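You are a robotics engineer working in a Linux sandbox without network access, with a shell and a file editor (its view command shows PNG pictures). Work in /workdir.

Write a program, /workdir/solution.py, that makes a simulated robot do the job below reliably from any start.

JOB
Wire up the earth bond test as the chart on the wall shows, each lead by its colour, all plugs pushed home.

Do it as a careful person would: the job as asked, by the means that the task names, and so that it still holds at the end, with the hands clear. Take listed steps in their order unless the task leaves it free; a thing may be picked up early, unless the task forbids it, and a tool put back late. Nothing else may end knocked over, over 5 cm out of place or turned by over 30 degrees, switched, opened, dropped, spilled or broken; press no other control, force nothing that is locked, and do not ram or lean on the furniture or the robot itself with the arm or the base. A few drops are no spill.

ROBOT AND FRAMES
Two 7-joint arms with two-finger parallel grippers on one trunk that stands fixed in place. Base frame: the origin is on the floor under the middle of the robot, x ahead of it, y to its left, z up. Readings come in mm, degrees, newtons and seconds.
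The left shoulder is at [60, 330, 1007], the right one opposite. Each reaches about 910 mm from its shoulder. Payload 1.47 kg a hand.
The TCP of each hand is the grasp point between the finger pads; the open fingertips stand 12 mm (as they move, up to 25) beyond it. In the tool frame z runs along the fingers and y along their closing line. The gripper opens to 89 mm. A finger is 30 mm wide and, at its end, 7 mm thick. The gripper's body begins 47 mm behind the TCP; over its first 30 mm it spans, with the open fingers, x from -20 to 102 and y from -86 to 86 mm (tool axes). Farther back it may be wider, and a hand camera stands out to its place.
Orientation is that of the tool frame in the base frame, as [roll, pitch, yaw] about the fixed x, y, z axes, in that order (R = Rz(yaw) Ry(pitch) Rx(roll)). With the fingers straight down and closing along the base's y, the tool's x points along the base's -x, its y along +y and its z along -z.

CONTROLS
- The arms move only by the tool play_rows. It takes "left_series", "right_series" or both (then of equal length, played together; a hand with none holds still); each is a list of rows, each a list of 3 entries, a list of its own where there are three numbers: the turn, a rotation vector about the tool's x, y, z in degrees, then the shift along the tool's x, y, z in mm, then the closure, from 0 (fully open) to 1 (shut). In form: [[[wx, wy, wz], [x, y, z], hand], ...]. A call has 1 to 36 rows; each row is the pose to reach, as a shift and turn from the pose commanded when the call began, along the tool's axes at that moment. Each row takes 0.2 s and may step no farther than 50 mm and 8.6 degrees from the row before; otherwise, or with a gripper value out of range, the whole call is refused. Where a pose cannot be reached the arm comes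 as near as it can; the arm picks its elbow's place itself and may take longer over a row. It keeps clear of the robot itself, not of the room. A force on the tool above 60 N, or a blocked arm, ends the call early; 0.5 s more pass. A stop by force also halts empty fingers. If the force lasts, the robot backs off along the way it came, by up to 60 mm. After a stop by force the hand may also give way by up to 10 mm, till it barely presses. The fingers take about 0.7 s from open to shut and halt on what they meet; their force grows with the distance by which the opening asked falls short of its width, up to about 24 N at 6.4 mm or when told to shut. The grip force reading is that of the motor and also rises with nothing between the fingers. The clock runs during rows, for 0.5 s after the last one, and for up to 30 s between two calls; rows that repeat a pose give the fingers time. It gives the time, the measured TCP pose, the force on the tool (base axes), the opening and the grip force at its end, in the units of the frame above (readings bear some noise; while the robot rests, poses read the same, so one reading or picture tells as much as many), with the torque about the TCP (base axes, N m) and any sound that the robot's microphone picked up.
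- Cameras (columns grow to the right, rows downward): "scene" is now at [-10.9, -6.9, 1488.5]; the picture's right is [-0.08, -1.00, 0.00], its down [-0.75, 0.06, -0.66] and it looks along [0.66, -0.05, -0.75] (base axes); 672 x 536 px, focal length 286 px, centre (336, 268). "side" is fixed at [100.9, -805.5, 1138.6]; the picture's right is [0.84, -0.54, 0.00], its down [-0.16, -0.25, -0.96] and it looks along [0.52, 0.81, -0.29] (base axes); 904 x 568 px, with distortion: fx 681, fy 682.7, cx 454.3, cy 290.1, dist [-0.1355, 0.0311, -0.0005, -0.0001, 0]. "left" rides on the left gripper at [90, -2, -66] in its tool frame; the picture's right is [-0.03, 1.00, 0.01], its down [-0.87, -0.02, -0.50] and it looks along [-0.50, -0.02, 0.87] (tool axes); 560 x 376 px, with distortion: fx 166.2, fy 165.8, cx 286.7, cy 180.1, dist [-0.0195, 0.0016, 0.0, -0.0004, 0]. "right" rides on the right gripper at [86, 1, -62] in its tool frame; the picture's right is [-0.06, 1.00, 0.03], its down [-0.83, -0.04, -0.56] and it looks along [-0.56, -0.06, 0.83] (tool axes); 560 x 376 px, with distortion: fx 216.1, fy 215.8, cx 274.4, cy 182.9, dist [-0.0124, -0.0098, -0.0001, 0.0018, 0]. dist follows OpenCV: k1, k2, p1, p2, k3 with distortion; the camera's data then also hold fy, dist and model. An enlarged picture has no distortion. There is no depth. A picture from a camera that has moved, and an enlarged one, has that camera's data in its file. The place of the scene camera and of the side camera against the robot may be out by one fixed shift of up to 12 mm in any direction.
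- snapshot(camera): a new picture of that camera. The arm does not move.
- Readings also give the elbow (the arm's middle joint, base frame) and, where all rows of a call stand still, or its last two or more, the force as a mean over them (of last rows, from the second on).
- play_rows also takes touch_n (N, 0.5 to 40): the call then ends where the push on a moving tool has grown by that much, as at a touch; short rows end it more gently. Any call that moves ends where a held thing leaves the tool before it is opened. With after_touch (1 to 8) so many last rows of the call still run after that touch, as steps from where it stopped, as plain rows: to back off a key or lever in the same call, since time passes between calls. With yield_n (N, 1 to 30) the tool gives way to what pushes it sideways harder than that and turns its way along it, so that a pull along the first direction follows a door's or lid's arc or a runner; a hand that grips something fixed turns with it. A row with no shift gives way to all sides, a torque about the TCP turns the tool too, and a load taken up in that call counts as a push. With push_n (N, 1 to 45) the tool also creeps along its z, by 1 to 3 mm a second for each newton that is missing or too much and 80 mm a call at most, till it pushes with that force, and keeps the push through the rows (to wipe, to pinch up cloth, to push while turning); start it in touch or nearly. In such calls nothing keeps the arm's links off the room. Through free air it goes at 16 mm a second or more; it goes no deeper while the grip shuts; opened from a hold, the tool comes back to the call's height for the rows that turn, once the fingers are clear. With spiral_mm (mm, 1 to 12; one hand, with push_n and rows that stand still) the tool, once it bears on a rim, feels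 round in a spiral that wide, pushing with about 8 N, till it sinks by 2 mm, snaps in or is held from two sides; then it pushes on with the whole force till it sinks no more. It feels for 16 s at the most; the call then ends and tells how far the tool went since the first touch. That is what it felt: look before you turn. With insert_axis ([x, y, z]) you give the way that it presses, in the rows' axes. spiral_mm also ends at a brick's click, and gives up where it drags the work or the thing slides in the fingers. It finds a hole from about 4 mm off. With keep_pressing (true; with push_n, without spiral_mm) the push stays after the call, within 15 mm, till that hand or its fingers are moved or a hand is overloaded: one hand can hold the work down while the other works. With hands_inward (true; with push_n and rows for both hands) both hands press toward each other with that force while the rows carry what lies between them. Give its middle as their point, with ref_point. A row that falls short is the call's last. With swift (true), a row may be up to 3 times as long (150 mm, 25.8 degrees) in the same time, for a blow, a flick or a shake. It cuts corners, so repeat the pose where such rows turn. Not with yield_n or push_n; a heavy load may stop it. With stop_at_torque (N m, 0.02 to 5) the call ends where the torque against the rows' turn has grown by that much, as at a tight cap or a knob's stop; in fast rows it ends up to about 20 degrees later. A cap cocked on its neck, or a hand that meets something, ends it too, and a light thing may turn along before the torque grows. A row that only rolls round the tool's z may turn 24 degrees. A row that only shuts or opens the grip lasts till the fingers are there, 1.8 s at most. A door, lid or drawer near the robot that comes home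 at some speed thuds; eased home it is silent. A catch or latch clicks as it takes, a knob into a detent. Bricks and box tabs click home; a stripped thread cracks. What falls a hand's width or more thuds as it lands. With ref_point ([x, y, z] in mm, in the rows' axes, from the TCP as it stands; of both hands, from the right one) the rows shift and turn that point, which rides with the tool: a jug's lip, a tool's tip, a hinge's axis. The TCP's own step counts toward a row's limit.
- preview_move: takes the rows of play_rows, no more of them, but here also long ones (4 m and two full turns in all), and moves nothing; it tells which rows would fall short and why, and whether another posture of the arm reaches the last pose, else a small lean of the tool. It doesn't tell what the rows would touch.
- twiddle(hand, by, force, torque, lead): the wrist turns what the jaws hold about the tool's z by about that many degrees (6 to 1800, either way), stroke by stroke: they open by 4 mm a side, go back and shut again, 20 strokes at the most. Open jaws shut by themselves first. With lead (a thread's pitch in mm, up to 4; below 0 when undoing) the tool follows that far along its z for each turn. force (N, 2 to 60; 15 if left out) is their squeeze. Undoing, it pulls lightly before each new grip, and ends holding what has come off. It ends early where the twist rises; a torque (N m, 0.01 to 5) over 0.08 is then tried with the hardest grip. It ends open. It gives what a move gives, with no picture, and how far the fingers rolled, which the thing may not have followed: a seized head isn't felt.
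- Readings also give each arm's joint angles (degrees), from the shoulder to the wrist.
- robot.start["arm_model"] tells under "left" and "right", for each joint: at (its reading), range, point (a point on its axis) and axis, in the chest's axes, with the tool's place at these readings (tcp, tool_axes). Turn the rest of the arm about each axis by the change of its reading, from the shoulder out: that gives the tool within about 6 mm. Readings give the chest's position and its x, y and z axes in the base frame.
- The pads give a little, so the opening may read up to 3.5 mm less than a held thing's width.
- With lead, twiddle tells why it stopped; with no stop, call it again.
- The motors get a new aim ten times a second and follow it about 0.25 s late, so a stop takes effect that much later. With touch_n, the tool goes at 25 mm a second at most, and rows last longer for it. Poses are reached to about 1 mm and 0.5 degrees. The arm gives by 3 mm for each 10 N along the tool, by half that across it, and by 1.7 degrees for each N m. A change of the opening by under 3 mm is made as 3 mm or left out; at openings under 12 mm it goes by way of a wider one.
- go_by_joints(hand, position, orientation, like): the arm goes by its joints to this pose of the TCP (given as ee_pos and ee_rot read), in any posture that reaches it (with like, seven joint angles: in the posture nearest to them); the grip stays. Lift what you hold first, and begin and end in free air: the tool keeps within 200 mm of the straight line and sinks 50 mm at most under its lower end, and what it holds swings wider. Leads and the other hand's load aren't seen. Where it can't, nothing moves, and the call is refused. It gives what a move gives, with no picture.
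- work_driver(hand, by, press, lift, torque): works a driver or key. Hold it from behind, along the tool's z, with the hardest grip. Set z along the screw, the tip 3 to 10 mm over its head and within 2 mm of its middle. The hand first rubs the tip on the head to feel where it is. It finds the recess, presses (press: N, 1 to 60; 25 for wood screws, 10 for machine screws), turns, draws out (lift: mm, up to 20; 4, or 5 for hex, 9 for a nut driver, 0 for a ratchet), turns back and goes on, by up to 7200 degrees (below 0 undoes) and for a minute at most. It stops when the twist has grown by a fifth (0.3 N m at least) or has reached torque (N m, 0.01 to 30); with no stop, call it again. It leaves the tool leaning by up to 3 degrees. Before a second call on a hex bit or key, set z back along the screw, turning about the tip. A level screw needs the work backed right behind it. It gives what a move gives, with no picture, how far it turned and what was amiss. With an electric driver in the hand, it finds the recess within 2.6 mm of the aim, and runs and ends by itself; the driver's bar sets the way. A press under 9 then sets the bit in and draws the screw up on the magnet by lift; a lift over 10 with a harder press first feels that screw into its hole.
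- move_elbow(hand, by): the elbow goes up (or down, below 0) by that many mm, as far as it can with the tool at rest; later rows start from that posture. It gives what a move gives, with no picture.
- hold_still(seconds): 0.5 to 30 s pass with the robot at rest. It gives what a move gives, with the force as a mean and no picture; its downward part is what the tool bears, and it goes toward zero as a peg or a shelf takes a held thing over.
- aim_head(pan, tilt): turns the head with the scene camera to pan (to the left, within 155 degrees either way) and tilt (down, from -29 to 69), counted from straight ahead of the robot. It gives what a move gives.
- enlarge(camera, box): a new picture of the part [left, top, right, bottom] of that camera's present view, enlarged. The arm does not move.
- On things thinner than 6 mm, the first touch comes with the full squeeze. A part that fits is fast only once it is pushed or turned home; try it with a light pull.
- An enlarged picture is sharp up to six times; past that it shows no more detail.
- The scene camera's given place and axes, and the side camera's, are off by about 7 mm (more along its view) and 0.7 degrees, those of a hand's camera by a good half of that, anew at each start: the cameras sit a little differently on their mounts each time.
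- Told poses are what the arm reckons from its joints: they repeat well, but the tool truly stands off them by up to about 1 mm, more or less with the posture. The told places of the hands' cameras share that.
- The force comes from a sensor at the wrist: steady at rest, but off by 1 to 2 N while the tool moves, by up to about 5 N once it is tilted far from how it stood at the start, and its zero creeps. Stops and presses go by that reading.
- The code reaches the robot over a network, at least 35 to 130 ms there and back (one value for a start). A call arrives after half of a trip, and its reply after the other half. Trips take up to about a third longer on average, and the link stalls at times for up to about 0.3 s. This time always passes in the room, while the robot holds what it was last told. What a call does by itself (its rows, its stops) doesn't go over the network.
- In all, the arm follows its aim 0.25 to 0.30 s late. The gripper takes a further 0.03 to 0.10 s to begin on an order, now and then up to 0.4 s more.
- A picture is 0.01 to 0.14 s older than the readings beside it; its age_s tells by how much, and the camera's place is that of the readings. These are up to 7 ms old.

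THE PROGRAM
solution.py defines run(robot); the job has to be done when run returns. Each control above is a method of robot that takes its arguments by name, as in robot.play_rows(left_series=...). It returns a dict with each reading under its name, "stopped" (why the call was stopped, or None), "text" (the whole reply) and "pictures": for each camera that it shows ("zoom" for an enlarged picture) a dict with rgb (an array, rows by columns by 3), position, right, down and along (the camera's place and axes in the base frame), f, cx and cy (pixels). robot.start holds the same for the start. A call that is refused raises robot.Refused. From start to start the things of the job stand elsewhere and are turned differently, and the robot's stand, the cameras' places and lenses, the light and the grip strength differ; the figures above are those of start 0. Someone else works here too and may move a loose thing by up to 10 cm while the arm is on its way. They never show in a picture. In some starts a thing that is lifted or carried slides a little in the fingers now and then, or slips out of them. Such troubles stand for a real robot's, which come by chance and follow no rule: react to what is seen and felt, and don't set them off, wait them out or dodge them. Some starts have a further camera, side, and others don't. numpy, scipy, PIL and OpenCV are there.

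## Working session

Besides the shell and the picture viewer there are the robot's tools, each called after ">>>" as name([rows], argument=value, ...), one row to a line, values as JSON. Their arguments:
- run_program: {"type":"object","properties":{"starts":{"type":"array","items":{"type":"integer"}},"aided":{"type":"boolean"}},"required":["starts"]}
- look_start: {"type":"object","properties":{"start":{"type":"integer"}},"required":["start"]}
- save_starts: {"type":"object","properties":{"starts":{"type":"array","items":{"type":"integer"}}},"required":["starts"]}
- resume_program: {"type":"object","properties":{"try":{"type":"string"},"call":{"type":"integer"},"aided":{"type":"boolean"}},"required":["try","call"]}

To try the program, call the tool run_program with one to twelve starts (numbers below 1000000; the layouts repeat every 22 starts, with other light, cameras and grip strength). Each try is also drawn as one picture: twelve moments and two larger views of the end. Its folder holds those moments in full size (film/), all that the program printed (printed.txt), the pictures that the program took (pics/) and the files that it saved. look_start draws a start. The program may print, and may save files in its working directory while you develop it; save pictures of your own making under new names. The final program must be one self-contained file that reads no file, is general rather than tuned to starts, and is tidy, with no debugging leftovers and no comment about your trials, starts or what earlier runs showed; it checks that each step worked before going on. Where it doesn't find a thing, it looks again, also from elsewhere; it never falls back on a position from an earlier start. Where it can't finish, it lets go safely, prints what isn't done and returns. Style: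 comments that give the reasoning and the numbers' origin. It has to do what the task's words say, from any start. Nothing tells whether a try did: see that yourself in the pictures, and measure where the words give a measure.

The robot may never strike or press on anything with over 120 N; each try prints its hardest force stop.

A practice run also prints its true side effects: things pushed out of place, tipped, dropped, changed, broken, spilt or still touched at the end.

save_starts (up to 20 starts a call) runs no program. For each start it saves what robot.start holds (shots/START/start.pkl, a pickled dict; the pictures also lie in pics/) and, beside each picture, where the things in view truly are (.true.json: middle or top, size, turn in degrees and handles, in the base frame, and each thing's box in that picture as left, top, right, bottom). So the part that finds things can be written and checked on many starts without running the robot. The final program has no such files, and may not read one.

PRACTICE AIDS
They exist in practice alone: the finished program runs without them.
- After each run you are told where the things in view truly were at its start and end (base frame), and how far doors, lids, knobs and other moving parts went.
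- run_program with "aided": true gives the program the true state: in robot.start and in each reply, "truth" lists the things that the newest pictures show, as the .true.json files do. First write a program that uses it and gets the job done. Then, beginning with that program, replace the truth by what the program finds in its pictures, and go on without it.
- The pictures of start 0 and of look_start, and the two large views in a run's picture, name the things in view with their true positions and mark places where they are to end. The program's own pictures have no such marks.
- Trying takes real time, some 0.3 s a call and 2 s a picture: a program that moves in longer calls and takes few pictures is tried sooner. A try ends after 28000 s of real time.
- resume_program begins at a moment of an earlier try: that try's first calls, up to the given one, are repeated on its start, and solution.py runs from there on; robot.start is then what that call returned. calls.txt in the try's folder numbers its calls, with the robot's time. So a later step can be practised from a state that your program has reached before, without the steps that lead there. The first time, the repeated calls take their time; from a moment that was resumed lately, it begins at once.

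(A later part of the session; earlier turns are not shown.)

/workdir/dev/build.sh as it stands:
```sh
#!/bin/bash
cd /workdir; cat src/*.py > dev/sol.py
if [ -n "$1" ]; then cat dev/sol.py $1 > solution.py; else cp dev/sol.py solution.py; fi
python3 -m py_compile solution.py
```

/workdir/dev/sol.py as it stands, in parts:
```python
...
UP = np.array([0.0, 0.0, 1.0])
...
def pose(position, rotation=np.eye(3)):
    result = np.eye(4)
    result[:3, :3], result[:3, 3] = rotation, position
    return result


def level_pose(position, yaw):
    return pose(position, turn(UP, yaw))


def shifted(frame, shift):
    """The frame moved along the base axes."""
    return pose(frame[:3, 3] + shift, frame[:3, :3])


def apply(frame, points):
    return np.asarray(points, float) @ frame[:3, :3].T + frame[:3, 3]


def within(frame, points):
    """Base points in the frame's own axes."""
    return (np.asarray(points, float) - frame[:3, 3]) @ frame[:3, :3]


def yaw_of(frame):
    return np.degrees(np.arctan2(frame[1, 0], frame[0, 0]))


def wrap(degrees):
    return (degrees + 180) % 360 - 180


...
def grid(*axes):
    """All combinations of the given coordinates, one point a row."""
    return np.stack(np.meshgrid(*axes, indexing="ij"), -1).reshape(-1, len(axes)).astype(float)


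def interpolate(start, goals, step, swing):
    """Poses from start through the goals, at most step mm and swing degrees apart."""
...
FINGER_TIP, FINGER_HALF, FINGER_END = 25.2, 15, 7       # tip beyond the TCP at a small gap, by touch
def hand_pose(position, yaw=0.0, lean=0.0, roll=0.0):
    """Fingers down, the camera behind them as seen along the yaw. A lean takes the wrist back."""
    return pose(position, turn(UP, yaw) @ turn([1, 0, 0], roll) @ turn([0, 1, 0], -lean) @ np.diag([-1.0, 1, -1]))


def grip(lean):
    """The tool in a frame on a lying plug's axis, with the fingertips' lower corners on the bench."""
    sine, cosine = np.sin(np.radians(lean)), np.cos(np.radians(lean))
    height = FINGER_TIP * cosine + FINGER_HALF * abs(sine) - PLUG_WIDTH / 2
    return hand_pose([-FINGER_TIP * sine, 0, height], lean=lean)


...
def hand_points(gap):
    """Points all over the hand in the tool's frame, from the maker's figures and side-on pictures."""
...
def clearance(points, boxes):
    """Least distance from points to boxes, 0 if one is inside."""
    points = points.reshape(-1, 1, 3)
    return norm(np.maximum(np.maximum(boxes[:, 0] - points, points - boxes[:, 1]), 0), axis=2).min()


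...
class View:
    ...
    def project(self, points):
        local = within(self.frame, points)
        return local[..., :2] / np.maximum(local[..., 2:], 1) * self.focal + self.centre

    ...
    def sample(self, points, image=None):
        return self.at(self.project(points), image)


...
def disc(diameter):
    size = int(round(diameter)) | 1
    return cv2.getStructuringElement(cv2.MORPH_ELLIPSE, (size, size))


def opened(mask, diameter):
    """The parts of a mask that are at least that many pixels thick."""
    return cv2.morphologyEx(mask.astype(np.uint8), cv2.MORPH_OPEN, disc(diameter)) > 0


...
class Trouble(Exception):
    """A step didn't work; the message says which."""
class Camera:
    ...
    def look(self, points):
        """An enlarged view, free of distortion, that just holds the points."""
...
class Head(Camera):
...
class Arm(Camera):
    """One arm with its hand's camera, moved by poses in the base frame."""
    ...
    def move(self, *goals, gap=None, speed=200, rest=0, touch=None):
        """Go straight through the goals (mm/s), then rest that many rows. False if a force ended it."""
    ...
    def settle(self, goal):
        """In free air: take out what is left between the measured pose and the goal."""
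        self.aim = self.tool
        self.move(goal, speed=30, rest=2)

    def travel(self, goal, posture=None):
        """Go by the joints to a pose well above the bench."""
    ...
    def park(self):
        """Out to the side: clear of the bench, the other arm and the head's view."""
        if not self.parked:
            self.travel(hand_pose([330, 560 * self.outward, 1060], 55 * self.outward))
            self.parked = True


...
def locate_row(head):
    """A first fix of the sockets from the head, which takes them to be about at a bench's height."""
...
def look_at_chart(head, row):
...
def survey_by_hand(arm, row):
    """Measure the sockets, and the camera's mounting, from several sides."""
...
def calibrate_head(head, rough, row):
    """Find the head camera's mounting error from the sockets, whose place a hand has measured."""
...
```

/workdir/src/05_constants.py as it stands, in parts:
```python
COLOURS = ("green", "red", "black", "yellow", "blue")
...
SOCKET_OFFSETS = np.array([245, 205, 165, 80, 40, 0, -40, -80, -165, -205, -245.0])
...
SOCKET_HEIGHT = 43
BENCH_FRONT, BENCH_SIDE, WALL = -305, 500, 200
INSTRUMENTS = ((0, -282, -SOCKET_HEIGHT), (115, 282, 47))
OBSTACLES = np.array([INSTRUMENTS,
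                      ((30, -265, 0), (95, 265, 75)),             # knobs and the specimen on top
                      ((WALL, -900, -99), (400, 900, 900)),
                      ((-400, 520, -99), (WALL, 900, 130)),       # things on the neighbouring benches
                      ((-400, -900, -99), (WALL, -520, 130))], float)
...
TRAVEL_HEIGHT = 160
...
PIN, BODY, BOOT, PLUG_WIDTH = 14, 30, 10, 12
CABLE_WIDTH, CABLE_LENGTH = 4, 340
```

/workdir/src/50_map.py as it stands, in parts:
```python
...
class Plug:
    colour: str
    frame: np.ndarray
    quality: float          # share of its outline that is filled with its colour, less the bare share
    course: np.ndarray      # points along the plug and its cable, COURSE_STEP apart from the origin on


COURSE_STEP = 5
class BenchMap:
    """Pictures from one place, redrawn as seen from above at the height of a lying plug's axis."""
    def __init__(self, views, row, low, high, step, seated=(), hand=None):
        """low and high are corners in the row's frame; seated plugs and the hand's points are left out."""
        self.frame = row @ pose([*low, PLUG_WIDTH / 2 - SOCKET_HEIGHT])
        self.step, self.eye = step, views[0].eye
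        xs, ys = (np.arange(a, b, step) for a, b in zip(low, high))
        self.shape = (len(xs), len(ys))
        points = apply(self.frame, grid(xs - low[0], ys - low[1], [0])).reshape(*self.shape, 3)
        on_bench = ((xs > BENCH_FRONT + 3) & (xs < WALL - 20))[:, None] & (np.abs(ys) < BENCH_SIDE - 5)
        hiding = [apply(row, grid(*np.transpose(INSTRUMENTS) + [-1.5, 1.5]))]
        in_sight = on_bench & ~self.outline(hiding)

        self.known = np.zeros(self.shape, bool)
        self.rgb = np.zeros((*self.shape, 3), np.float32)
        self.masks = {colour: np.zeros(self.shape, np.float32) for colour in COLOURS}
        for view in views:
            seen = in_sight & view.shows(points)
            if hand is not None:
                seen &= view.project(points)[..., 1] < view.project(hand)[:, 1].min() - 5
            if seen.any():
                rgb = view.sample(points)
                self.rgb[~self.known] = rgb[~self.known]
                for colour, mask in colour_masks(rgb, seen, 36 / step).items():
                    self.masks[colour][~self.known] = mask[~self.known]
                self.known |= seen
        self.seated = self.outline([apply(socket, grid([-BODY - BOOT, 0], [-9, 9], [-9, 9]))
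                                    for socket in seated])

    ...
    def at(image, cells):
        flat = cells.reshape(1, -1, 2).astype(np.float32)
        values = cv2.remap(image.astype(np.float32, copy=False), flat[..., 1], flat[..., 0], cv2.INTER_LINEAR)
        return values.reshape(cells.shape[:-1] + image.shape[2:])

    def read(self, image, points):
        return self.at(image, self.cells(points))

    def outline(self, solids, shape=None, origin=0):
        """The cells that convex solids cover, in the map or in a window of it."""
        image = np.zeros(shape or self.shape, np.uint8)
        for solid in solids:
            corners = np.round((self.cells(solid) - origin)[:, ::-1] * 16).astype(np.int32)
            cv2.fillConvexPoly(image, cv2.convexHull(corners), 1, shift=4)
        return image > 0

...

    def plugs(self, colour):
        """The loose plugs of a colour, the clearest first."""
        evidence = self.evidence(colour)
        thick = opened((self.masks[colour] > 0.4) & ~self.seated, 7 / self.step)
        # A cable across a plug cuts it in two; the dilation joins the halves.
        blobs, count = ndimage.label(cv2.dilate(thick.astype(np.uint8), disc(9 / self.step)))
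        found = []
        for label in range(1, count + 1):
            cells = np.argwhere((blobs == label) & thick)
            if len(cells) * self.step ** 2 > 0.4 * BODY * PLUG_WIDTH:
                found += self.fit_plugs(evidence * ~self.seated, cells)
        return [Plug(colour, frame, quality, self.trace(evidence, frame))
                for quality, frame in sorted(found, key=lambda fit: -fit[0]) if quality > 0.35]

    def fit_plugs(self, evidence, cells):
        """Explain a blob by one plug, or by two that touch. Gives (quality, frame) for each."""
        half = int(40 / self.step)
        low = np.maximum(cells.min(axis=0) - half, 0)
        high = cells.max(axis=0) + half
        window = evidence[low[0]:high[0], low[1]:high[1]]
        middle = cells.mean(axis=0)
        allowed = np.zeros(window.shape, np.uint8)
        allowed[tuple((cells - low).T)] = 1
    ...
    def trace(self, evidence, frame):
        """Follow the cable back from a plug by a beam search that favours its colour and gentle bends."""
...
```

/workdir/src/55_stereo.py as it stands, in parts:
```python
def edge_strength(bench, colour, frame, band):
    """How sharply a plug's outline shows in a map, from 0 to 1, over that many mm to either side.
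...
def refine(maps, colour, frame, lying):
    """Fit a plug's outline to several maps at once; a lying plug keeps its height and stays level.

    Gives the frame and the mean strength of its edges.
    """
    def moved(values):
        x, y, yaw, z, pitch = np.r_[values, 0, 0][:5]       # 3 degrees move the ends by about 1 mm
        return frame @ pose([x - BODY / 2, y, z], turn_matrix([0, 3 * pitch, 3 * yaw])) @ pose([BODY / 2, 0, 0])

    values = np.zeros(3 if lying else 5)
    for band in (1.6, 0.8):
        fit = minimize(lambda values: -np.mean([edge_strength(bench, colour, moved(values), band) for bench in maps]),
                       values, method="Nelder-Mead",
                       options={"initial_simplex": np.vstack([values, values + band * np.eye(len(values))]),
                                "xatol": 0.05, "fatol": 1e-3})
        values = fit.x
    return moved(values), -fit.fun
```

View /workdir/view/a.png

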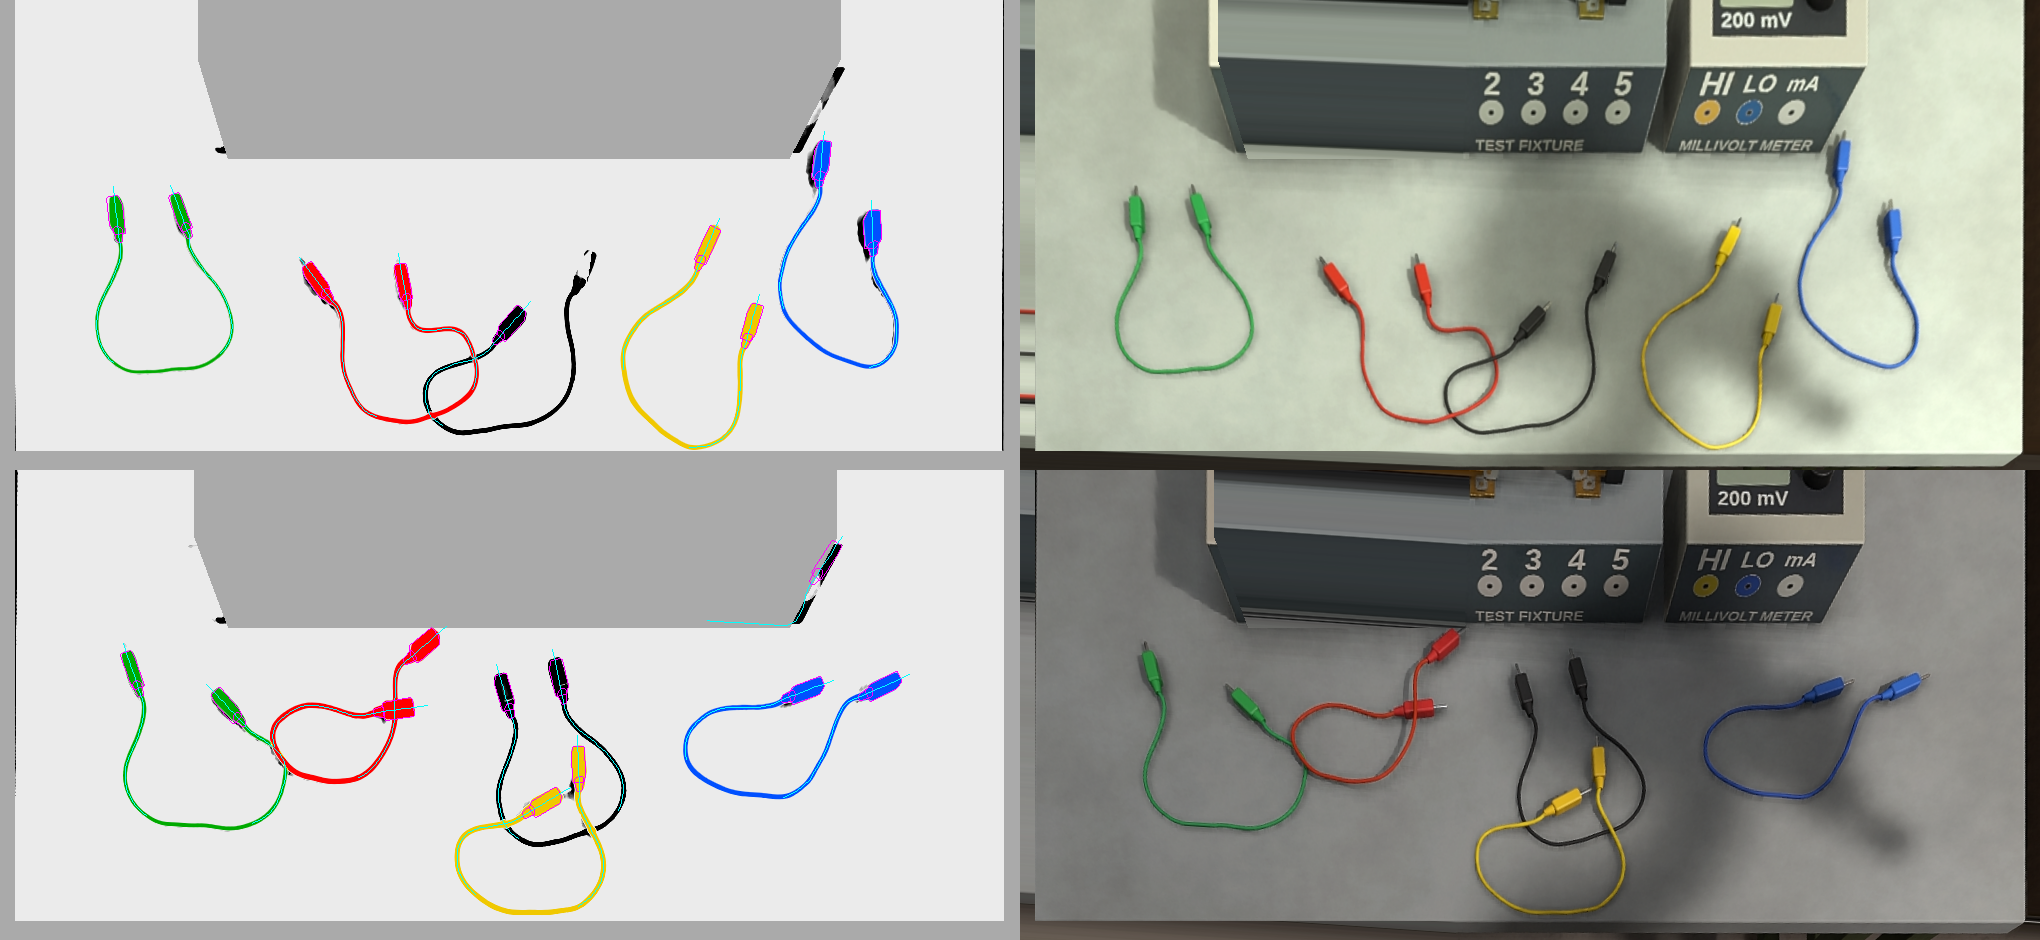

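```bash
cd /workdir && python3 - <<'E'
p='/workdir/src/05_constants.py';s=open(p).read()
s=s.replace('((0, -282, -SOCKET_HEIGHT), (115, 282, 47))','((0, -286, -SOCKET_HEIGHT), (115, 286, 47))')
open(p,'w').write(s)
E
cat > src/35_colour.py <<'E'
def colour_masks(rgb, ground, thickest):
    """How much each pixel looks like each of COLOURS, from 0 to 1.

    ground marks the mostly neutral area that gives the white balance. Black has about a third of the
    ground's brightness, a lead's shadow about two thirds. Broad shade dims the ground more than the
    black things in it, so the measure is the mean of the well-lit ground and that right beside a
    thing (a closing, wider than the thickest thing in pixels).
    """
    balanced = cv2.GaussianBlur((rgb / (np.median(rgb[ground], axis=0) + 1)).astype(np.float32), (0, 0), 0.7)
    hue, _, value = cv2.split(cv2.cvtColor(balanced, cv2.COLOR_RGB2HSV))
    vivid = np.clip(((value - balanced.min(axis=2)) / (value + 0.12) - 0.18) / 0.18, 0, 1)
    grey = balanced.mean(axis=2)
    beside = cv2.morphologyEx(grey, cv2.MORPH_CLOSE, disc(thickest)) + 1e-3
    # Taking each pixel's darkest neighbour makes up for blurred edges and glints on a plug's corners.
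    darkness = cv2.erode(grey, disc(3)) / np.sqrt(beside * np.minimum(np.percentile(grey[ground], 80), 2.2 * beside))
    masks = {"black": np.clip((0.54 - darkness) / 0.12, 0, 1) * (1 - cv2.dilate(vivid, disc(3)))}
    for colour, middle, width in (("red", -5, 31), ("yellow", 51, 25), ("green", 130, 50), ("blue", 225, 40)):
        masks[colour] = vivid * (np.abs(wrap(hue - middle)) < width)
    return {colour: mask.astype(np.float32) for colour, mask in masks.items()}


E
python3 - <<'E'
p='/workdir/src/50_map.py';s=open(p).read()
i=s.index("        self.known = np.zeros(self.shape, bool)");j=s.index("        self.seated = self.outline")
s=s[:i]+'''        self.shown = np.zeros(self.shape, bool)
        self.rgb = np.zeros((*self.shape, 3), np.float32)
        self.masks = {colour: np.zeros(self.shape, np.float32) for colour in COLOURS}
        for view in views:
            shown = view.shows(points)
            if hand is not None:
                shown &= view.project(points)[..., 1] < view.project(hand)[:, 1].min() - 5
            if (shown & in_sight).any():
                rgb, new = view.sample(points), shown & ~self.shown
                self.rgb[new] = rgb[new]
                for colour, mask in colour_masks(rgb, shown & in_sight, 36 / step).items():
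                    self.masks[colour][new] = mask[new]
                self.shown |= shown
        self.known = self.shown & in_sight
'''+s[j:]
s=s.replace('''        flat = cells.reshape(1, -1, 2).astype(np.float32)
        values = cv2.remap(image.astype(np.float32, copy=False), flat[..., 1], flat[..., 0], cv2.INTER_LINEAR)
''','''        table = cells.reshape(len(cells), -1, 2).astype(np.float32)
        values = cv2.remap(image.astype(np.float32, copy=False), table[..., 1], table[..., 0], cv2.INTER_LINEAR)
''')
i=s.index('    def plugs(');j=s.index('    def fit_plugs')
s=s[:i]+'''    def plugs(self, colour):
        """The loose plugs of a colour, the clearest first."""
        evidence = self.evidence(colour)
        thick = opened((self.masks[colour] > 0.4) & self.known & ~self.seated, 7 / self.step)
        # A cable across a plug cuts it in two; the dilation joins the halves.
        blobs, count = ndimage.label(cv2.dilate(thick.astype(np.uint8), disc(9 / self.step)))
        found = []
        for label in range(1, count + 1):
            cells = np.argwhere((blobs == label) & thick)
            if len(cells) * self.step ** 2 < 0.3 * BODY * PLUG_WIDTH:
                continue
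            for filled, frame in self.fit_plugs(evidence * ~self.seated, cells):
                frame, strength = refine([self], colour, frame, lying=True)
                if filled > 0.25 and strength > 0.25:
                    found.append(Plug(colour, frame, strength * np.sqrt(filled), self.trace(evidence, frame)))
        found.sort(key=lambda plug: -plug.quality)
        return [plug for i, plug in enumerate(found)
                if all(norm(plug.middle - other.middle) > 0.8 * PLUG_WIDTH for other in found[:i])]

'''+s[j:]
s=s.replace('''    quality: float          # share of its outline that is filled with its colour, less the bare share
    course: np.ndarray      # points along the plug and its cable, COURSE_STEP apart from the origin on
''','''    quality: float          # how well it matches a plug's outline and colour, from 0 to 1
    course: np.ndarray      # points along the plug and its cable, COURSE_STEP apart from the origin on
    lying: bool = True      # flat on the bench

    @property
    def middle(self):
        return apply(self.frame, [-BODY / 2, 0, 0])
''')
open(p,'w').write(s)
p='/workdir/src/55_stereo.py';s=open(p).read()
i=s.index('    values = np.zeros(3 if')
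s=s[:i]+'''    def weakness(values, band):
        return -np.mean([edge_strength(bench, colour, moved(values), band) for bench in maps])

    starts = grid([-3, 0, 3], [-6, -3, 0, 3, 6], [-3, 0, 3]) if lying else grid([-3, 0, 3], [0], [-4, 0, 4], [0], [-7, 0, 7])
    values = min(starts, key=lambda values: weakness(values, 2))
    for band in (1.6, 0.8):
        fit = minimize(weakness, values, (band,), "Nelder-Mead",
                       options={"initial_simplex": np.vstack([values, values + band * np.eye(len(values))]),
                                "xatol": 0.05, "fatol": 1e-3})
        values = fit.x
    return moved(values), -fit.fun


def raised(points, eye, height):
    """Where points truly are if they are that much higher than was assumed in seeing them from eye."""
    rays = eye - points
    return points + rays * height / rays[..., 2:]


def confirm(plug, far, near):
    """The plug from the head's map as the hand's map shows it too, or None if it isn't there.

    Only if it lies flat on the bench do the two agree on where it is.
    """
    frame, strength = refine([near], plug.colour, plug.frame, lying=True)
    if (strength > 0.35 and norm(apply(frame, [-BODY / 2, 0, 0]) - plug.middle) < 4
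            and abs(wrap(yaw_of(frame) - yaw_of(plug.frame))) < 5):
        return Plug(plug.colour, frame, plug.quality, plug.course)
    frame = max((shifted(plug.frame, raised(plug.middle, far.eye, height) - plug.middle) for height in range(0, 60, 2)),
                key=lambda frame: edge_strength(near, plug.colour, frame, 3))
    frame, _ = refine([far, near], plug.colour, frame, lying=False)
    if edge_strength(near, plug.colour, frame, 1.6) > 0.4:
        return Plug(plug.colour, frame, plug.quality, plug.course, lying=False)
    return None


def follow_height(plug, far, near):
    """The plug's course at the heights where both maps show the cable, and whether they do there."""
    heights = np.arange(-2, 50, 2.0)
    choices = np.stack([raised(plug.course, far.eye, height) for height in heights], axis=1)
    shows = near.read(cv2.GaussianBlur(near.masks[plug.colour], (0, 0), 1 / near.step), choices)
    # The best smooth path through the choices, by dynamic programming; in doubt the cable is low.
    steepness = 0.03 * np.subtract.outer(heights, heights) ** 2
    total, links = -0.1 * np.abs(choices[3, :, 2] - plug.middle[2]), []
    for scores in shows:
        links.append((total - steepness).argmax(axis=1))
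        total = (total - steepness).max(axis=1) + scores - 0.004 * np.abs(heights)
    path = [total.argmax()]
    for link in links[:0:-1]:
        path.append(link[path[-1]])
    chosen = np.arange(len(path)), path[::-1]
    return choices[chosen], shows[chosen] > 0.4


def carve(plug, course, maps):
    """Points of all that lies or hangs round a plug: where every map shows the same colour.

    The plug itself and the given course of its cable are left out.
    """
    middle = course[:25].mean(axis=0)
    span = np.arange(-110, 110, 2.0)
    points = (grid(span, span, np.arange(-4, 56, 3)) + [*middle[:2], maps[0].frame[2, 3]]).reshape(len(span), -1, 3)
    own = [apply(plug.frame, grid([-BODY - BOOT, 2], [-8, 8], [-6, 7]))]
    own += [(ends[:, None] + grid([-4, 4], [-4, 4], [0])).reshape(-1, 3)
            for ends in np.stack([course[8:-1], course[9:]], axis=1)]
    taken = np.zeros(points.shape[:2], bool)
    cells = [bench.cells(points) for bench in maps]
    known = [bench.at(bench.known, where) > 0.9 for bench, where in zip(maps, cells)]
    for colour in COLOURS:
        agreed = np.any(known, axis=0)
        for bench, where, seen in zip(maps, cells, known):
            mask = bench.masks[colour] * ~bench.outline(own) if colour == plug.colour else bench.masks[colour]
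            if colour == "black":
                mask = mask * (cv2.dilate(bench.others(colour), disc(14 / bench.step)) < 0.5)      # their shadows
            agreed &= ~seen | (bench.at(cv2.dilate(mask, disc(2 / bench.step)), where) > 0.5)
        taken |= agreed
    return points[taken]


def seat_gap(bench, colour, socket):
    """How far the plug in a socket stands off the panel (mm), and how clearly it shows there."""
    gaps = np.arange(-3, PIN, 0.25)
    strengths = [max(edge_strength(bench, colour, socket @ pose([-gap, side, 0]), 0.8) for side in (-0.7, 0, 0.7))
                 for gap in gaps]
    return gaps[np.argmax(strengths)], max(strengths)


'''
open(p,'w').write(s)
E
cat > src/70_plan.py <<'E'
# ---------------------------------------------------------------- planning

# The fingers' middle is this far behind the plug's shoulder: they then stay 5 mm or more off the panel.
PLUGGING_HOLDS = (20.5, 25)
# A carried plug is this far above the sockets, so that the fingers pass over the plugged leads.
CARRY_HEIGHT = 30
STAND_OFF = PIN + 8


@dataclass(eq=False)
class Hold:
    frame: np.ndarray       # level, at a lying plug's axis height or above, x toward the pin
    back: float             # along the lead from the plug's shoulder
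    clutter: float = 0.0    # 0 where the fingers have room, up to 3

    @property
    def on_body(self):
        return self.back < BODY

    @property
    def gap(self):
        return 20 if self.on_body else 16


@dataclass(eq=False)
class Plan:
    arm: Arm
    hold: Hold
    posture: np.ndarray     # at the first pose of the approach
    approach: list          # tool poses, the last one on the hold
    carry: list             # tool poses, the last one above the socket's front or the new spot
    plugging: bool


def hanging_loop(sockets):
    """The course of a plugged lead seen from above, in the row's frame: half an ellipse behind its plugs."""
    ends = SOCKET_OFFSETS[sockets]
    half = np.ptp(ends) / 2
    depth = np.sqrt(max(2 * (CABLE_LENGTH / np.pi) ** 2 - half ** 2, 0))
    angles = np.linspace(0, np.pi, 40)
    return np.vstack([grid([0, -20], ends),
                      np.column_stack([-BODY - BOOT - depth * np.sin(angles), ends.mean() + half * np.cos(angles)])])


def lead_order(plugs, wiring, row):
    """The order of colours in which plugged leads come to hang over the fewest loose plugs."""
    def covering(first, later):
        loop = hanging_loop(wiring[first])
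        return sum(np.exp(-(norm(loop - within(row, plug.middle)[:2], axis=1).min() / 35) ** 2)
                   for plug in plugs[later])

    costs = {pair: covering(*pair) for pair in itertools.permutations(plugs, 2)}
    return min(itertools.permutations(plugs),
               key=lambda order: sum(costs[pair] for pair in itertools.combinations(order, 2)))


def body_holds(plug):
    return [Hold(level_pose(apply(plug.frame, [-back, 0, 0]), yaw_of(plug.frame)), back)
            for back in (*PLUGGING_HOLDS, 12, 4)]


def cable_holds(course, sure, floor):
    """Holds on the cable where 30 mm of it, a finger's width, were seen."""
    holds = []
    for index in range(12, len(course) - 3, 2):
        piece = course[index - 3:index + 4]
        if sure[index - 3:index + 4].mean() > 0.8:
            place, chord = piece.mean(axis=0), piece[0] - piece[-1]
            place[2] = max(piece[:, 2].min() - 4, floor)
            holds.append(Hold(level_pose(place, np.degrees(np.arctan2(chord[1], chord[0]))), index * COURSE_STEP))
    return holds


def clutter(hold, points):
    """How much is in the fingers' way at a hold, or hangs over the pin and would be lifted by it."""
    x, y, z = within(hold.frame, points).T
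    lanes = (np.abs(x) < FINGER_HALF + 1) & (np.abs(y) < hold.gap / 2 + FINGER_END) & (z > -10)
    over = (x > 0) & (x < hold.back + PIN - 3) & (np.abs(y) < 5) & (z > 6) & hold.on_body
    return 3 * (1 - np.exp(-(lanes.sum() + over.sum()) / 60))


class Planner:
    """Chooses an arm, a hold and a path that keep clear of the furniture and the seated plugs."""

    def __init__(self, row, seated, failures):
        self.row, self.failures = row, failures
        self.boxes = np.array([*OBSTACLES, *(((-BODY - BOOT, y - 7, -99), (0, y + 7, 7))
                                             for y in SOCKET_OFFSETS[list(seated)])])

    def clear(self, path, gap, load=np.empty((0, 3))):
        points = np.vstack([hand_points(gap), load])
        return all(clearance(within(self.row, apply(tool, points)), self.boxes) > 4
                   for tool in interpolate(path[0], path, 20, 10))

    @staticmethod
    def first_posture(arm, path):
        """The posture from which the arm can follow the whole path, found from its end backward."""
        posture = None
        for tool in interpolate(path[-1], path[::-1], 200, 60):
            posture = arm.kinematics.posture(tool, None if posture is None else posture[6])
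            if posture is None:
                break
        return posture

    def at(self, tool, x=None, z=None):
        """The pose moved back to at most x, and to the height z, in the row's frame."""
        local = inv(self.row) @ tool
        if x is not None:
            local[0, 3] = min(local[0, 3], x)
        if z is not None:
            local[2, 3] = z
        return self.row @ local

    def connect(self, arm, plug, hold, grasp, end, plugging):
        """A plan from a grasp to the tool's last pose, or None."""
        if not self.clear([grasp], hold.gap) or not (plugging or self.clear([end], hold.gap)):
            return None
        if self.first_posture(arm, [grasp, end]) is None:
            return None
        height = CARRY_HEIGHT + grasp[2, 3] - hold.frame[2, 3]
        lifted = self.at(grasp, z=height)
        arrival = self.at(shifted(end, -self.row[:3, 0] * STAND_OFF * plugging), z=height)
        pin = within(grasp, apply(plug.frame, [[PIN, 0, 0]] if hold.on_body else np.empty((0, 3))))
        # Straight if that is clear, else by way of a line farther from the panel.
        carry = next((path for path in ([self.at(lifted, x=x), self.at(arrival, x=x), arrival]
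                                        for x in (-45, -80, -130)) if self.clear(path, hold.gap, pin)
                      and self.clear([lifted, path[0]], hold.gap)), None)
        if carry is None:
            return None
        for back in (0, 50, 100):
            approach = [self.at(shifted(grasp, [-back, 0, 0]), z=TRAVEL_HEIGHT), lifted, grasp]
            posture = self.first_posture(arm, [*approach, lifted, *carry, end])
            if posture is not None and self.clear(approach, hold.gap):
                return Plan(arm, hold, posture, approach, [lifted, *carry], plugging)
        return None

    def plan(self, arms, plug, holds, socket, spots, reluctance):
        """The best way to plug in or, failing that, to move the plug to one of the spots first.

        reluctance is the cost of such a detour, on the scale of a hold's clutter.
        """
        options = []
        for hold, arm in itertools.product(holds, arms):
            place = hold.frame[:3, 3]
            cost = (hold.clutter + 1.2 * sum(norm(place - failure) < 12 for failure in self.failures)
                    + abs(hold.back - PLUGGING_HOLDS[0]) / 150
                    - arm.outward * (place[1] + arm.survey.socket(socket)[1, 3] + 2 * yaw_of(hold.frame)) / 5000)
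            if plug.lying and hold.back in PLUGGING_HOLDS:
                options += [(cost + lean / 50, arm, hold, lean, None) for lean in (8, 15, 22)]
            options += [(cost + reluctance + abs(lean - 8) / 60 + spin / 600, arm, hold, lean, spin)
                        for lean in (8, 22, 35, -15) for spin in (0, 180)]
        for _, arm, hold, lean, spin in sorted(options, key=lambda option: option[0]):
            grasp = hold.frame @ level_pose([0, 0, 0], spin or 0) @ grip(lean)
            if not self.clear([grasp], hold.gap) or arm.kinematics.posture(grasp) is None:
                continue
            if spin is None:
                ends = [arm.survey.socket(socket) @ pose([-hold.back, 0, 0]) @ grip(lean)]
            else:
                level = level_pose([*plug.frame[:2, 3], hold.frame[2, 3]], yaw_of(plug.frame))
                ends = [end for end in (spot @ inv(level) @ grasp for spot in spots)
                        if within(self.row, end[:3, 3])[0] > BENCH_FRONT + 10][:12]
            for end in ends:
                plan = self.connect(arm, plug, hold, grasp, end, spin is None)
                if plan:
                    return plan
        raise Trouble(f"no way was found to take the {plug.colour} plug")

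    def viewpoint(self, arm, plug):
        """A pose whose camera looks down on the plug, from beside the head's line of sight."""
        x, y, _ = within(self.row, plug.course[6])
        for ahead, aside, lean in ((40, 40, -5), (20, 60, 0), (0, 80, 8), (-30, 90, 15), (-70, 90, 25)):
            for side in (np.sign(plug.middle[1]), -np.sign(plug.middle[1])):
                tool = self.row @ hand_pose([x + ahead, y + side * aside, TRAVEL_HEIGHT], 0, lean)
                if self.clear([tool], 20) and arm.kinematics.posture(tool) is not None:
                    return tool
        raise Trouble(f"the {plug.colour} plug is out of reach")


def free_spots(bench, row, plug, anchor):
    """Frames where the plug could be laid with room for the fingers, the best first.

    anchor is the lead's other end, if it is known; the cable has to stay slack.
    """
    own = bench.outline([point + grid([-12, 12], [-12, 12], [0]) for point in plug.course[:22]])
    taken = (bench.others(plug.colour) > 0.5) | ((bench.masks[plug.colour] > 0.5) & ~own)
    room = ndimage.distance_transform_edt(~taken) * bench.step
    # Plugged leads hang about 35 mm up, so both that height and the bench have to be free.
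    probes = grid([-35, -20, -5, 8], [0], [0, 18, 35])
    spots = [row @ level_pose([x, y, PLUG_WIDTH / 2 - SOCKET_HEIGHT], yaw)
             for x, y, yaw in grid(range(-225, -60, 10), range(-430, 431, 10), [-30, 0, 30])]
    points = np.array([apply(spot, probes) for spot in spots])
    distance = norm(points[:, 3] - plug.middle, axis=1)
    costs = (np.maximum(32 - bench.read(room, points).min(axis=1), 0) / 8 + np.abs(distance - 50) / 120
             + np.maximum(-190 - within(row, points[:, 3])[:, 0], 0) / 80
             + np.abs([wrap(yaw_of(spot) - yaw_of(row)) for spot in spots]) / 100)
    if anchor is not None:
        costs += np.maximum(np.abs(norm(points[:, 0] - anchor, axis=1) - 150) - 80, 0) / 20
    chosen = []
    for index in np.argsort(costs)[:600]:
        if all(norm(points[index, 3] - points[other, 3]) > 25 for other in chosen):
            chosen.append(index)
    return [spots[index] for index in chosen]


E
cat > src/80_skills.py <<'E'
# ---------------------------------------------------------------- handling a plug

LIGHT_TOUCH, SNAG = 3, 6        # N: above the sensor's wander while moving; below what unplugs a lead
FIRMEST_PUSH = 44               # N: the stiffest push fits take about 42


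def lower(arm, goal):
    """Go down until the fingertips touch, at most 3 mm past the goal. Gives the height above the goal."""
    if arm.move(shifted(goal, 7 * UP), touch=SNAG):
        arm.move(shifted(goal, -3 * UP), speed=8, touch=LIGHT_TOUCH)
    return arm.tool[2, 3] - goal[2, 3]


def holding(arm, hold):
    if hold.on_body:
        return abs(arm.gap - PLUG_WIDTH) < 2
    return 0.5 < arm.gap < 2 * CABLE_WIDTH


def pick(plan):
    """Take hold as planned. Gives how much higher than planned the fingers are on the plug."""
    arm, (high, above, grasp) = plan.arm, plan.approach
    arm.travel(high, plan.posture)
    arm.move(above, gap=plan.hold.gap, rest=1)
    if norm(arm.tool[:3, 3] - above[:3, 3]) > 3:
        raise Trouble("the hand didn't get above the plug")
    height = lower(arm, grasp)
    if height > CABLE_WIDTH + 2:
        raise Trouble("something is under the fingers")
    arm.move(shifted(arm.aim, 0.7 * UP))        # so that the fingers don't scrape as they shut
    arm.move(gap=0, rest=1)
    if not holding(arm, plan.hold):
        raise Trouble(f"the fingers shut to {arm.gap} mm")
    # Within the arm's and the survey's error, what was touched is the bench that the plug lay on.
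    return 0.7 + (height if height > 2 else 0)


def carry(plan):
    for goal in plan.carry:
        if norm(goal - plan.arm.aim) > 0.01:
            free = plan.arm.move(goal, touch=SNAG)
            if not holding(plan.arm, plan.hold):
                raise Trouble("the lead slipped out of the fingers")
            if not free:
                raise Trouble("the lead is caught")


class Insertion:
    """Puts a held plug into a socket. Depths are the plug's shoulder's: 0 is home, -PIN the first touch."""

    # Where to feel for the hole (mm, to the left and up). The fingers centre the plug from side to
    # side, but it can sit askew between them, so the search is mostly up and down.
    PROBES = ((0, 0), (0, 2.5), (0, -2.5), (0, 5), (0, -5), (2.5, 0), (-2.5, 0))

    def __init__(self, arm, socket, held):
        self.arm, self.socket, self.held = arm, socket, held
        self.offset = (0, 0)
        self.rest_force = arm.force

    def at(self, depth):
        return self.socket @ pose([depth, *self.offset]) @ self.held

    def depth(self, tool):
        return within(self.socket, (tool @ inv(self.held))[:3, 3])[0]

    def push(self):
        return (self.rest_force - self.arm.force) @ self.socket[:3, 0]

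    def find_hole(self):
        arm = self.arm
        if not arm.move(self.at(-STAND_OFF), touch=SNAG):
            raise Trouble("something is in front of the socket")
        arm.settle(self.at(-STAND_OFF + 2))
        self.rest_force = arm.force
        for self.offset in self.PROBES:
            arm.move(self.at(-PIN - 5), speed=30)
            # The pin slides in with about 6 N for all but its last 4 mm; on the rim it stops at once.
            arm.move(self.at(-5), speed=8, touch=9)
            if self.depth(arm.tool) > -PIN + 3:
                return
            arm.move(self.at(-PIN - 5), speed=30, rest=1)
            arm.aim = arm.tool
        raise Trouble("the pin didn't find the hole")

    def press_home(self):
        """Push on in steps of about 6 N until the plug snaps in. False if it doesn't."""
        arm = self.arm
        snapped = "snap" in arm.heard
        # By 4 mm past home the plug has slid in the fingers, and they are about to meet the panel.
        while not snapped and self.push() < FIRMEST_PUSH - 4 and self.depth(arm.tool) < 4:
            if not arm.move(self.at(self.depth(arm.aim) + 2.5), speed=8) or self.depth(arm.aim) > 25:
                break
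            snapped = "snap" in arm.heard
        arm.move(self.at(self.depth(arm.tool) - 0.5), speed=20, rest=1)       # let the arm's spring relax
        return snapped


E
cat > src/90_job.py <<'E'
# ---------------------------------------------------------------- the job

class Job:
    def __init__(self, robot):
        self.robot = robot
        self.head = Head(robot)
        self.arms = [Arm(robot, "left"), Arm(robot, "right")]
        self.row, self.wiring = None, {}
        self.seated = {}                # socket: colour
        self.failures = []              # places where a try went wrong
        self.detours = dict.fromkeys(COLOURS, 0)

    def prepare(self):
        """Read the chart, measure the sockets and calibrate the three cameras on them."""
        for arm in self.arms:
            arm.park()
        rough = locate_row(self.head)
        self.wiring = look_at_chart(self.head, rough)
        for arm in self.arms:
            survey_by_hand(arm, rough)
            arm.park()
        rows = [arm.survey.row for arm in self.arms]
        self.row = level_pose(np.mean(rows, axis=0)[:3, 3], np.mean([yaw_of(row) for row in rows]))
        calibrate_head(self.head, rough, self.row)

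    def open_sockets(self, colour):
        return [socket for socket in self.wiring[colour] if socket not in self.seated]

    def seats(self):
        return [self.head.survey.socket(socket) for socket in self.seated]

    def overview(self):
        for arm in self.arms:
            arm.park()
        views = [self.head.look(apply(self.row, grid([BENCH_FRONT, 120], [-60 * side, BENCH_SIDE * side], [-SOCKET_HEIGHT])))
                 for side in (1, -1)]
        return BenchMap(views, self.row, (BENCH_FRONT - 15, -BENCH_SIDE), (170, BENCH_SIDE), 1, self.seats())

    def failures_at(self, plug):
        return sum(norm(plug.course - failure, axis=1).min() < 12 for failure in self.failures)

    def choose(self, plugs):
        """The next plug, its socket and the place of its lead's other end."""
        options = []
        for rank, colour in enumerate(lead_order(plugs, self.wiring, self.row)):
            sockets = self.open_sockets(colour)
            for plug in plugs[colour]:
                other = next((other for other in plugs[colour] if other is not plug), None)
                cost = rank + 0.8 * self.failures_at(plug) ** 2
                if len(sockets) == 1:
                    # A lead that is begun is finished first: till then it lies across the others.
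                    socket, = sockets
                    filled, = set(self.wiring[colour]) - {socket}
                    options.append((cost - rank - 2, plug, socket,
                                    apply(self.head.survey.socket(filled), [-BODY - BOOT, 0, 0])))
                elif other is None:
                    socket = min(sockets, key=lambda i: norm(self.head.survey.socket(i)[:3, 3] - plug.middle))
                    options.append((cost + 0.5, plug, socket, None))
                else:
                    # The left end goes to the left socket, so that the loop isn't twisted. That end goes
                    # first which drags the other one less, or is nearer the panel.
                    socket = sockets[int(within(plug.frame, other.middle)[1] > within(other.frame, plug.middle)[1])]
                    stretch = norm(self.head.survey.socket(socket)[:3, 3] - other.middle)
                    cost += max(stretch - 220, 0) / 400 + (other.middle - plug.middle) @ self.row[:3, 0] / 1000
                    options.append((cost, plug, socket, other.course[8]))
        if not options:
            raise Trouble("no loose plug was found")
        return min(options, key=lambda option: option[0])[1:]

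    def inspect(self, arm, planner, plug, far, others):
        """Look at a plug from above. Gives it anew, and its holds with what is in their way."""
        arm.travel(planner.viewpoint(arm, plug))
        arm.move(gap=20, rest=1)
        region = (plug.course[:26, None] + grid([-45, 45], [-45, 45], [0])).reshape(-1, 3)
        corners = within(self.row, region)[:, :2]
        near = BenchMap([arm.look(region)], self.row, corners.min(axis=0) - 20, corners.max(axis=0) + 20, 0.5,
                        self.seats(), apply(arm.tool, grid([FINGER_HALF], [-20, 20], [FINGER_TIP])))
        seen = confirm(plug, far, near)
        if seen is None:
            raise Trouble(f"the {plug.colour} plug isn't where the head saw it")
        course, sure = follow_height(seen, far, near)
        pins = [apply(other.frame, grid(range(PIN), [-1, 0, 1], [-1, 1])) for other in others]
        around = np.vstack([carve(seen, course, [far, near]), *pins])
        holds = body_holds(seen) + cable_holds(course, sure, far.frame[2, 3])
        for hold in holds:
            hold.clutter = clutter(hold, around)
        return seen, holds

    def step(self, far):
        """Plug in one plug, or lay one where it can be taken better."""
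        plugs = {colour: sorted(far.plugs(colour), key=lambda plug: 0.1 * self.failures_at(plug) - plug.quality)
                 [:len(self.open_sockets(colour))] for colour in COLOURS if self.open_sockets(colour)}
        plug, socket, anchor = self.choose(plugs)
        others = [other for group in plugs.values() for other in group if other is not plug]
        planner = Planner(self.row, self.seated, self.failures)
        spots = free_spots(far, self.row, plug, anchor)
        reluctance = 0.8 + 0.4 * self.detours[plug.colour]
        place = plug.course[0]
        try:
            holds = body_holds(plug) + cable_holds(plug.course, np.ones(len(plug.course)), far.frame[2, 3])
            arm = planner.plan(self.arms, plug, holds, socket, spots, reluctance).arm
            plug, holds = self.inspect(arm, planner, plug, far, others)
            plan = planner.plan([arm], plug, holds, socket, spots, reluctance)
            place = plan.hold.frame[:3, 3]
            self.execute(plan, plug.colour, socket)
        except (Trouble, self.robot.Refused):
            self.failures.append(place)
            raise

    def execute(self, plan, colour, socket):
        arm, grasp = plan.arm, plan.approach[-1]
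        try:
            raised_by = pick(plan)
            carry(plan)
            if plan.plugging:
                held = pose([-plan.hold.back, 0, raised_by]) @ inv(plan.hold.frame) @ grasp
                insertion = Insertion(arm, arm.survey.socket(socket), held)
                insertion.find_hole()
                if not insertion.press_home():
                    print("no snap")
                self.seated[socket], self.detours[colour] = colour, 0
            else:
                self.detours[colour] += 1
        finally:
            if socket not in self.seated and holding(arm, plan.hold):
                self.put_down(plan)
            arm.move(gap=max(arm.gap + 6, 22) if arm.closure == 1 else None)
            self.withdraw(arm)

    def put_down(self, plan):
        """Lower what is held on to the bench where it is, though not right at the panel."""
        arm = plan.arm
        local = inv(self.row) @ arm.tool
        if abs(local[1, 3]) < INSTRUMENTS[1][1] and local[0, 3] > -85 and local[2, 3] > 10:
            local[0, 3] = -85
            arm.move(self.row @ local, touch=SNAG)
        local = inv(self.row) @ arm.tool
        local[2, 3] = plan.approach[-1][2, 3] - plan.hold.frame[2, 3] + PLUG_WIDTH / 2 - SOCKET_HEIGHT + 2
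        arm.move(self.row @ local, touch=SNAG)

    def withdraw(self, arm):
        """Straight up out of the leads, then up and a little back to where joint moves are safe."""
        local = inv(self.row) @ arm.tool
        local[2, 3] = max(local[2, 3], 60)
        arm.move(self.row @ local, speed=60)
        local[:3, 3] += [-40, 0, TRAVEL_HEIGHT - local[2, 3]]
        arm.move(self.row @ local)

    def work(self):
        for _ in range(40):
            far = self.overview()
            if not any(map(self.open_sockets, COLOURS)):
                return
            try:
                self.step(far)
            except (Trouble, self.robot.Refused) as trouble:
                print(f"Trying again: {trouble}")


def run(robot):
    job = Job(robot)
    job.prepare()
    job.work()
E
cat > dev/tail_dbg.py <<'E'


# ================= debugging
import pickle,time,traceback
np.set_printoptions(precision=1,suppress=True,linewidth=220)
_LOG=[];_S={'t':0,'n':0,'truth':None,'job':None,'calls':0,'k':0}
def _log(*a):
    _LOG.append(f"[{_S['calls']} {_S['t']:.0f}s] "+' '.join(str(x) for x in a));open('log.txt','w').write('\n'.join(_LOG)+'\n')
class _R:
    def __init__(s,r): s._r=r;s.start=r.start;s.Refused=r.Refused
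    def __getattr__(s,n):
        f=getattr(s._r,n)
        def g(**k):
            r=f(**k);_S['calls']+=1;_S['t']=r.get('time',_S['t'])
            if r.get('truth'): _S['truth']=r['truth']
            _S['last']=r
            if n in('play_rows','go_by_joints'):
                ex=[l[:150] for l in r['text'].split('\n') if not l.startswith(('left_','right_','chest','head pan','time')) and 'joints allow' not in l and 'touch' not in l]
                if ex: _log('   ',n,ex)
            return r
        return g
def _true(c=None):
    out=[]
    for t in _S['truth'] or []:
        if 'plug' in t['name'] and (c is None or t['name'].startswith(c)): out.append((t['name'].split()[0],np.array(t['centre']),t.get('yaw',0)+90,t.get('tilt',0)))
    return out
def _near(p,c=None):
    T=_true(c)
    return min(T,key=lambda x:norm(x[1]-p)) if T else None
def _wrap(o,n,before=None,after=None):
    f=getattr(o,n) if not isinstance(o,dict) else o[n]
    def g(*a,**k):
        if before: before(*a,**k)
        try: r=f(*a,**k)
        except Trouble as e:
            if n=='step': _log('TROUBLE',e)
            raise
        if after: after(r,*a,**k)
        return r
    if isinstance(o,dict): o[n]=g
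    else: setattr(o,n,g)
def _dump(v): return dict(rgb=cv2.imencode('.png',v.rgb.astype(np.uint8))[1],f=v.focal,cx=v.centre[0]+.5,cy=v.centre[1]+.5,position=v.frame[:3,3],right=v.frame[:3,0],down=v.frame[:3,1],along=v.frame[:3,2])
def _map(r,self,views,*a):
    if a[3]==1: _S['n']+=1
    pickle.dump(([_dump(v) for v in views],a,dict(_S['job'].seated),_S['truth']),open(f"m{_S['n']:02d}{'f' if a[3]==1 else 'n' if a[3]==.5 else 's'}.pkl",'wb'))
_wrap(BenchMap,'__init__',after=_map)
_wrap(Job,'__init__',after=lambda r,s,*a:_S.update(job=s))
def _loc(p): return within(_S['job'].row,p).round()
def _state(s):
    pickle.dump(dict(row=s.row,wiring=s.wiring,seated=s.seated,sv=[(c.survey.row,c.survey.correction,c.survey.deviations) for c in [s.head,*s.arms]]),open(f"state{_S['calls']}.pkl",'wb'))
def _ov(far,s,*a):
    _state(s)
    _log(f"== map {_S['n']} seats",' '.join(f"{i}:%.1f/%.2f"%seat_gap(far,c,s.head.survey.socket(i)) for i,c in s.seated.items()))
_wrap(Job,'overview',after=_ov)
_wrap(Job,'choose',after=lambda r,s,plugs:_log('choose',r[0].colour,_loc(r[0].middle),round(yaw_of(r[0].frame)),'->',r[1],'|',' '.join(f"{c[:3]}"+''.join(f" {p.quality:.2f}" for p in g) for c,g in plugs.items())))
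def _insp(r,*a):
    p,holds=r;t=_near(p.middle,p.colour)
    _log('  seen lying',p.lying,'' if t is None else f"err {within(p.frame,t[1])+[13,0,0]} {wrap(t[2]-yaw_of(p.frame)):.0f} tilt {t[3]}",' '.join(f"{h.back:.0f}:{h.clutter:.1f}" for h in holds))
_wrap(Job,'inspect',after=_insp)
_wrap(Job,'execute',before=lambda s,p,*a:_log('  plan',p.arm.name,'PLUG' if p.plugging else f'MOVE to {_loc(p.carry[-1][:3,3])}','back',p.hold.back,'lean',round(np.degrees(np.arccos(-p.approach[-1][2,2]))),'yaw',round(yaw_of(p.approach[-1])%360-180),round(yaw_of(p.carry[-1])%360-180)))
_wrap(globals(),'lower',after=lambda r,*a:_S.update(h=r))
def _inhand(arm):
    t=_near(apply(arm.tool,[0,0,20]))
    return f"gap {arm.gap}"+('' if t is None else f" inhand {within(arm.tool,t[1])} tilt {t[3]}")
_wrap(globals(),'pick',after=lambda r,p:_log(f"  picked h {_S['h']:.1f}",_inhand(p.arm)))
_wrap(globals(),'carry',after=lambda r,p:_log('  carried',_inhand(p.arm),p.arm.force))
_tr=[]
def _mv(r,arm,*a,**k):
    I=_S.get('ins')
    if I: _tr.append(f"{I.depth(arm.tool):.1f}/{I.push():.0f}"+('*' if 'snap' in arm.heard else ''))
_wrap(Arm,'move',after=_mv)
_wrap(Insertion,'__init__',after=lambda r,s,*a:(_S.update(ins=s),_tr.clear()))
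def _end(s,arm):
    I=_S.get('ins')
    if I:
        t=_near(I.socket[:3,3]);_log('  ins',I.offset,' '.join(_tr[2:]),'' if t is None else f"true {within(I.socket,t[1])+[13,0,0]}")
    _S['ins']=None
_wrap(Job,'withdraw',before=_end)
_run=run
def run(robot):
    try: _run(_R(robot))
    except Exception: _log(traceback.format_exc());raise
    j=_S['job'];print('seated',len(j.seated),'maps',_S['n'])
    pickle.dump((j.row,j.wiring),open('row.pkl','wb'))
E
dev/build.sh dev/tail_dbg.py
```

```text
(no output)
```

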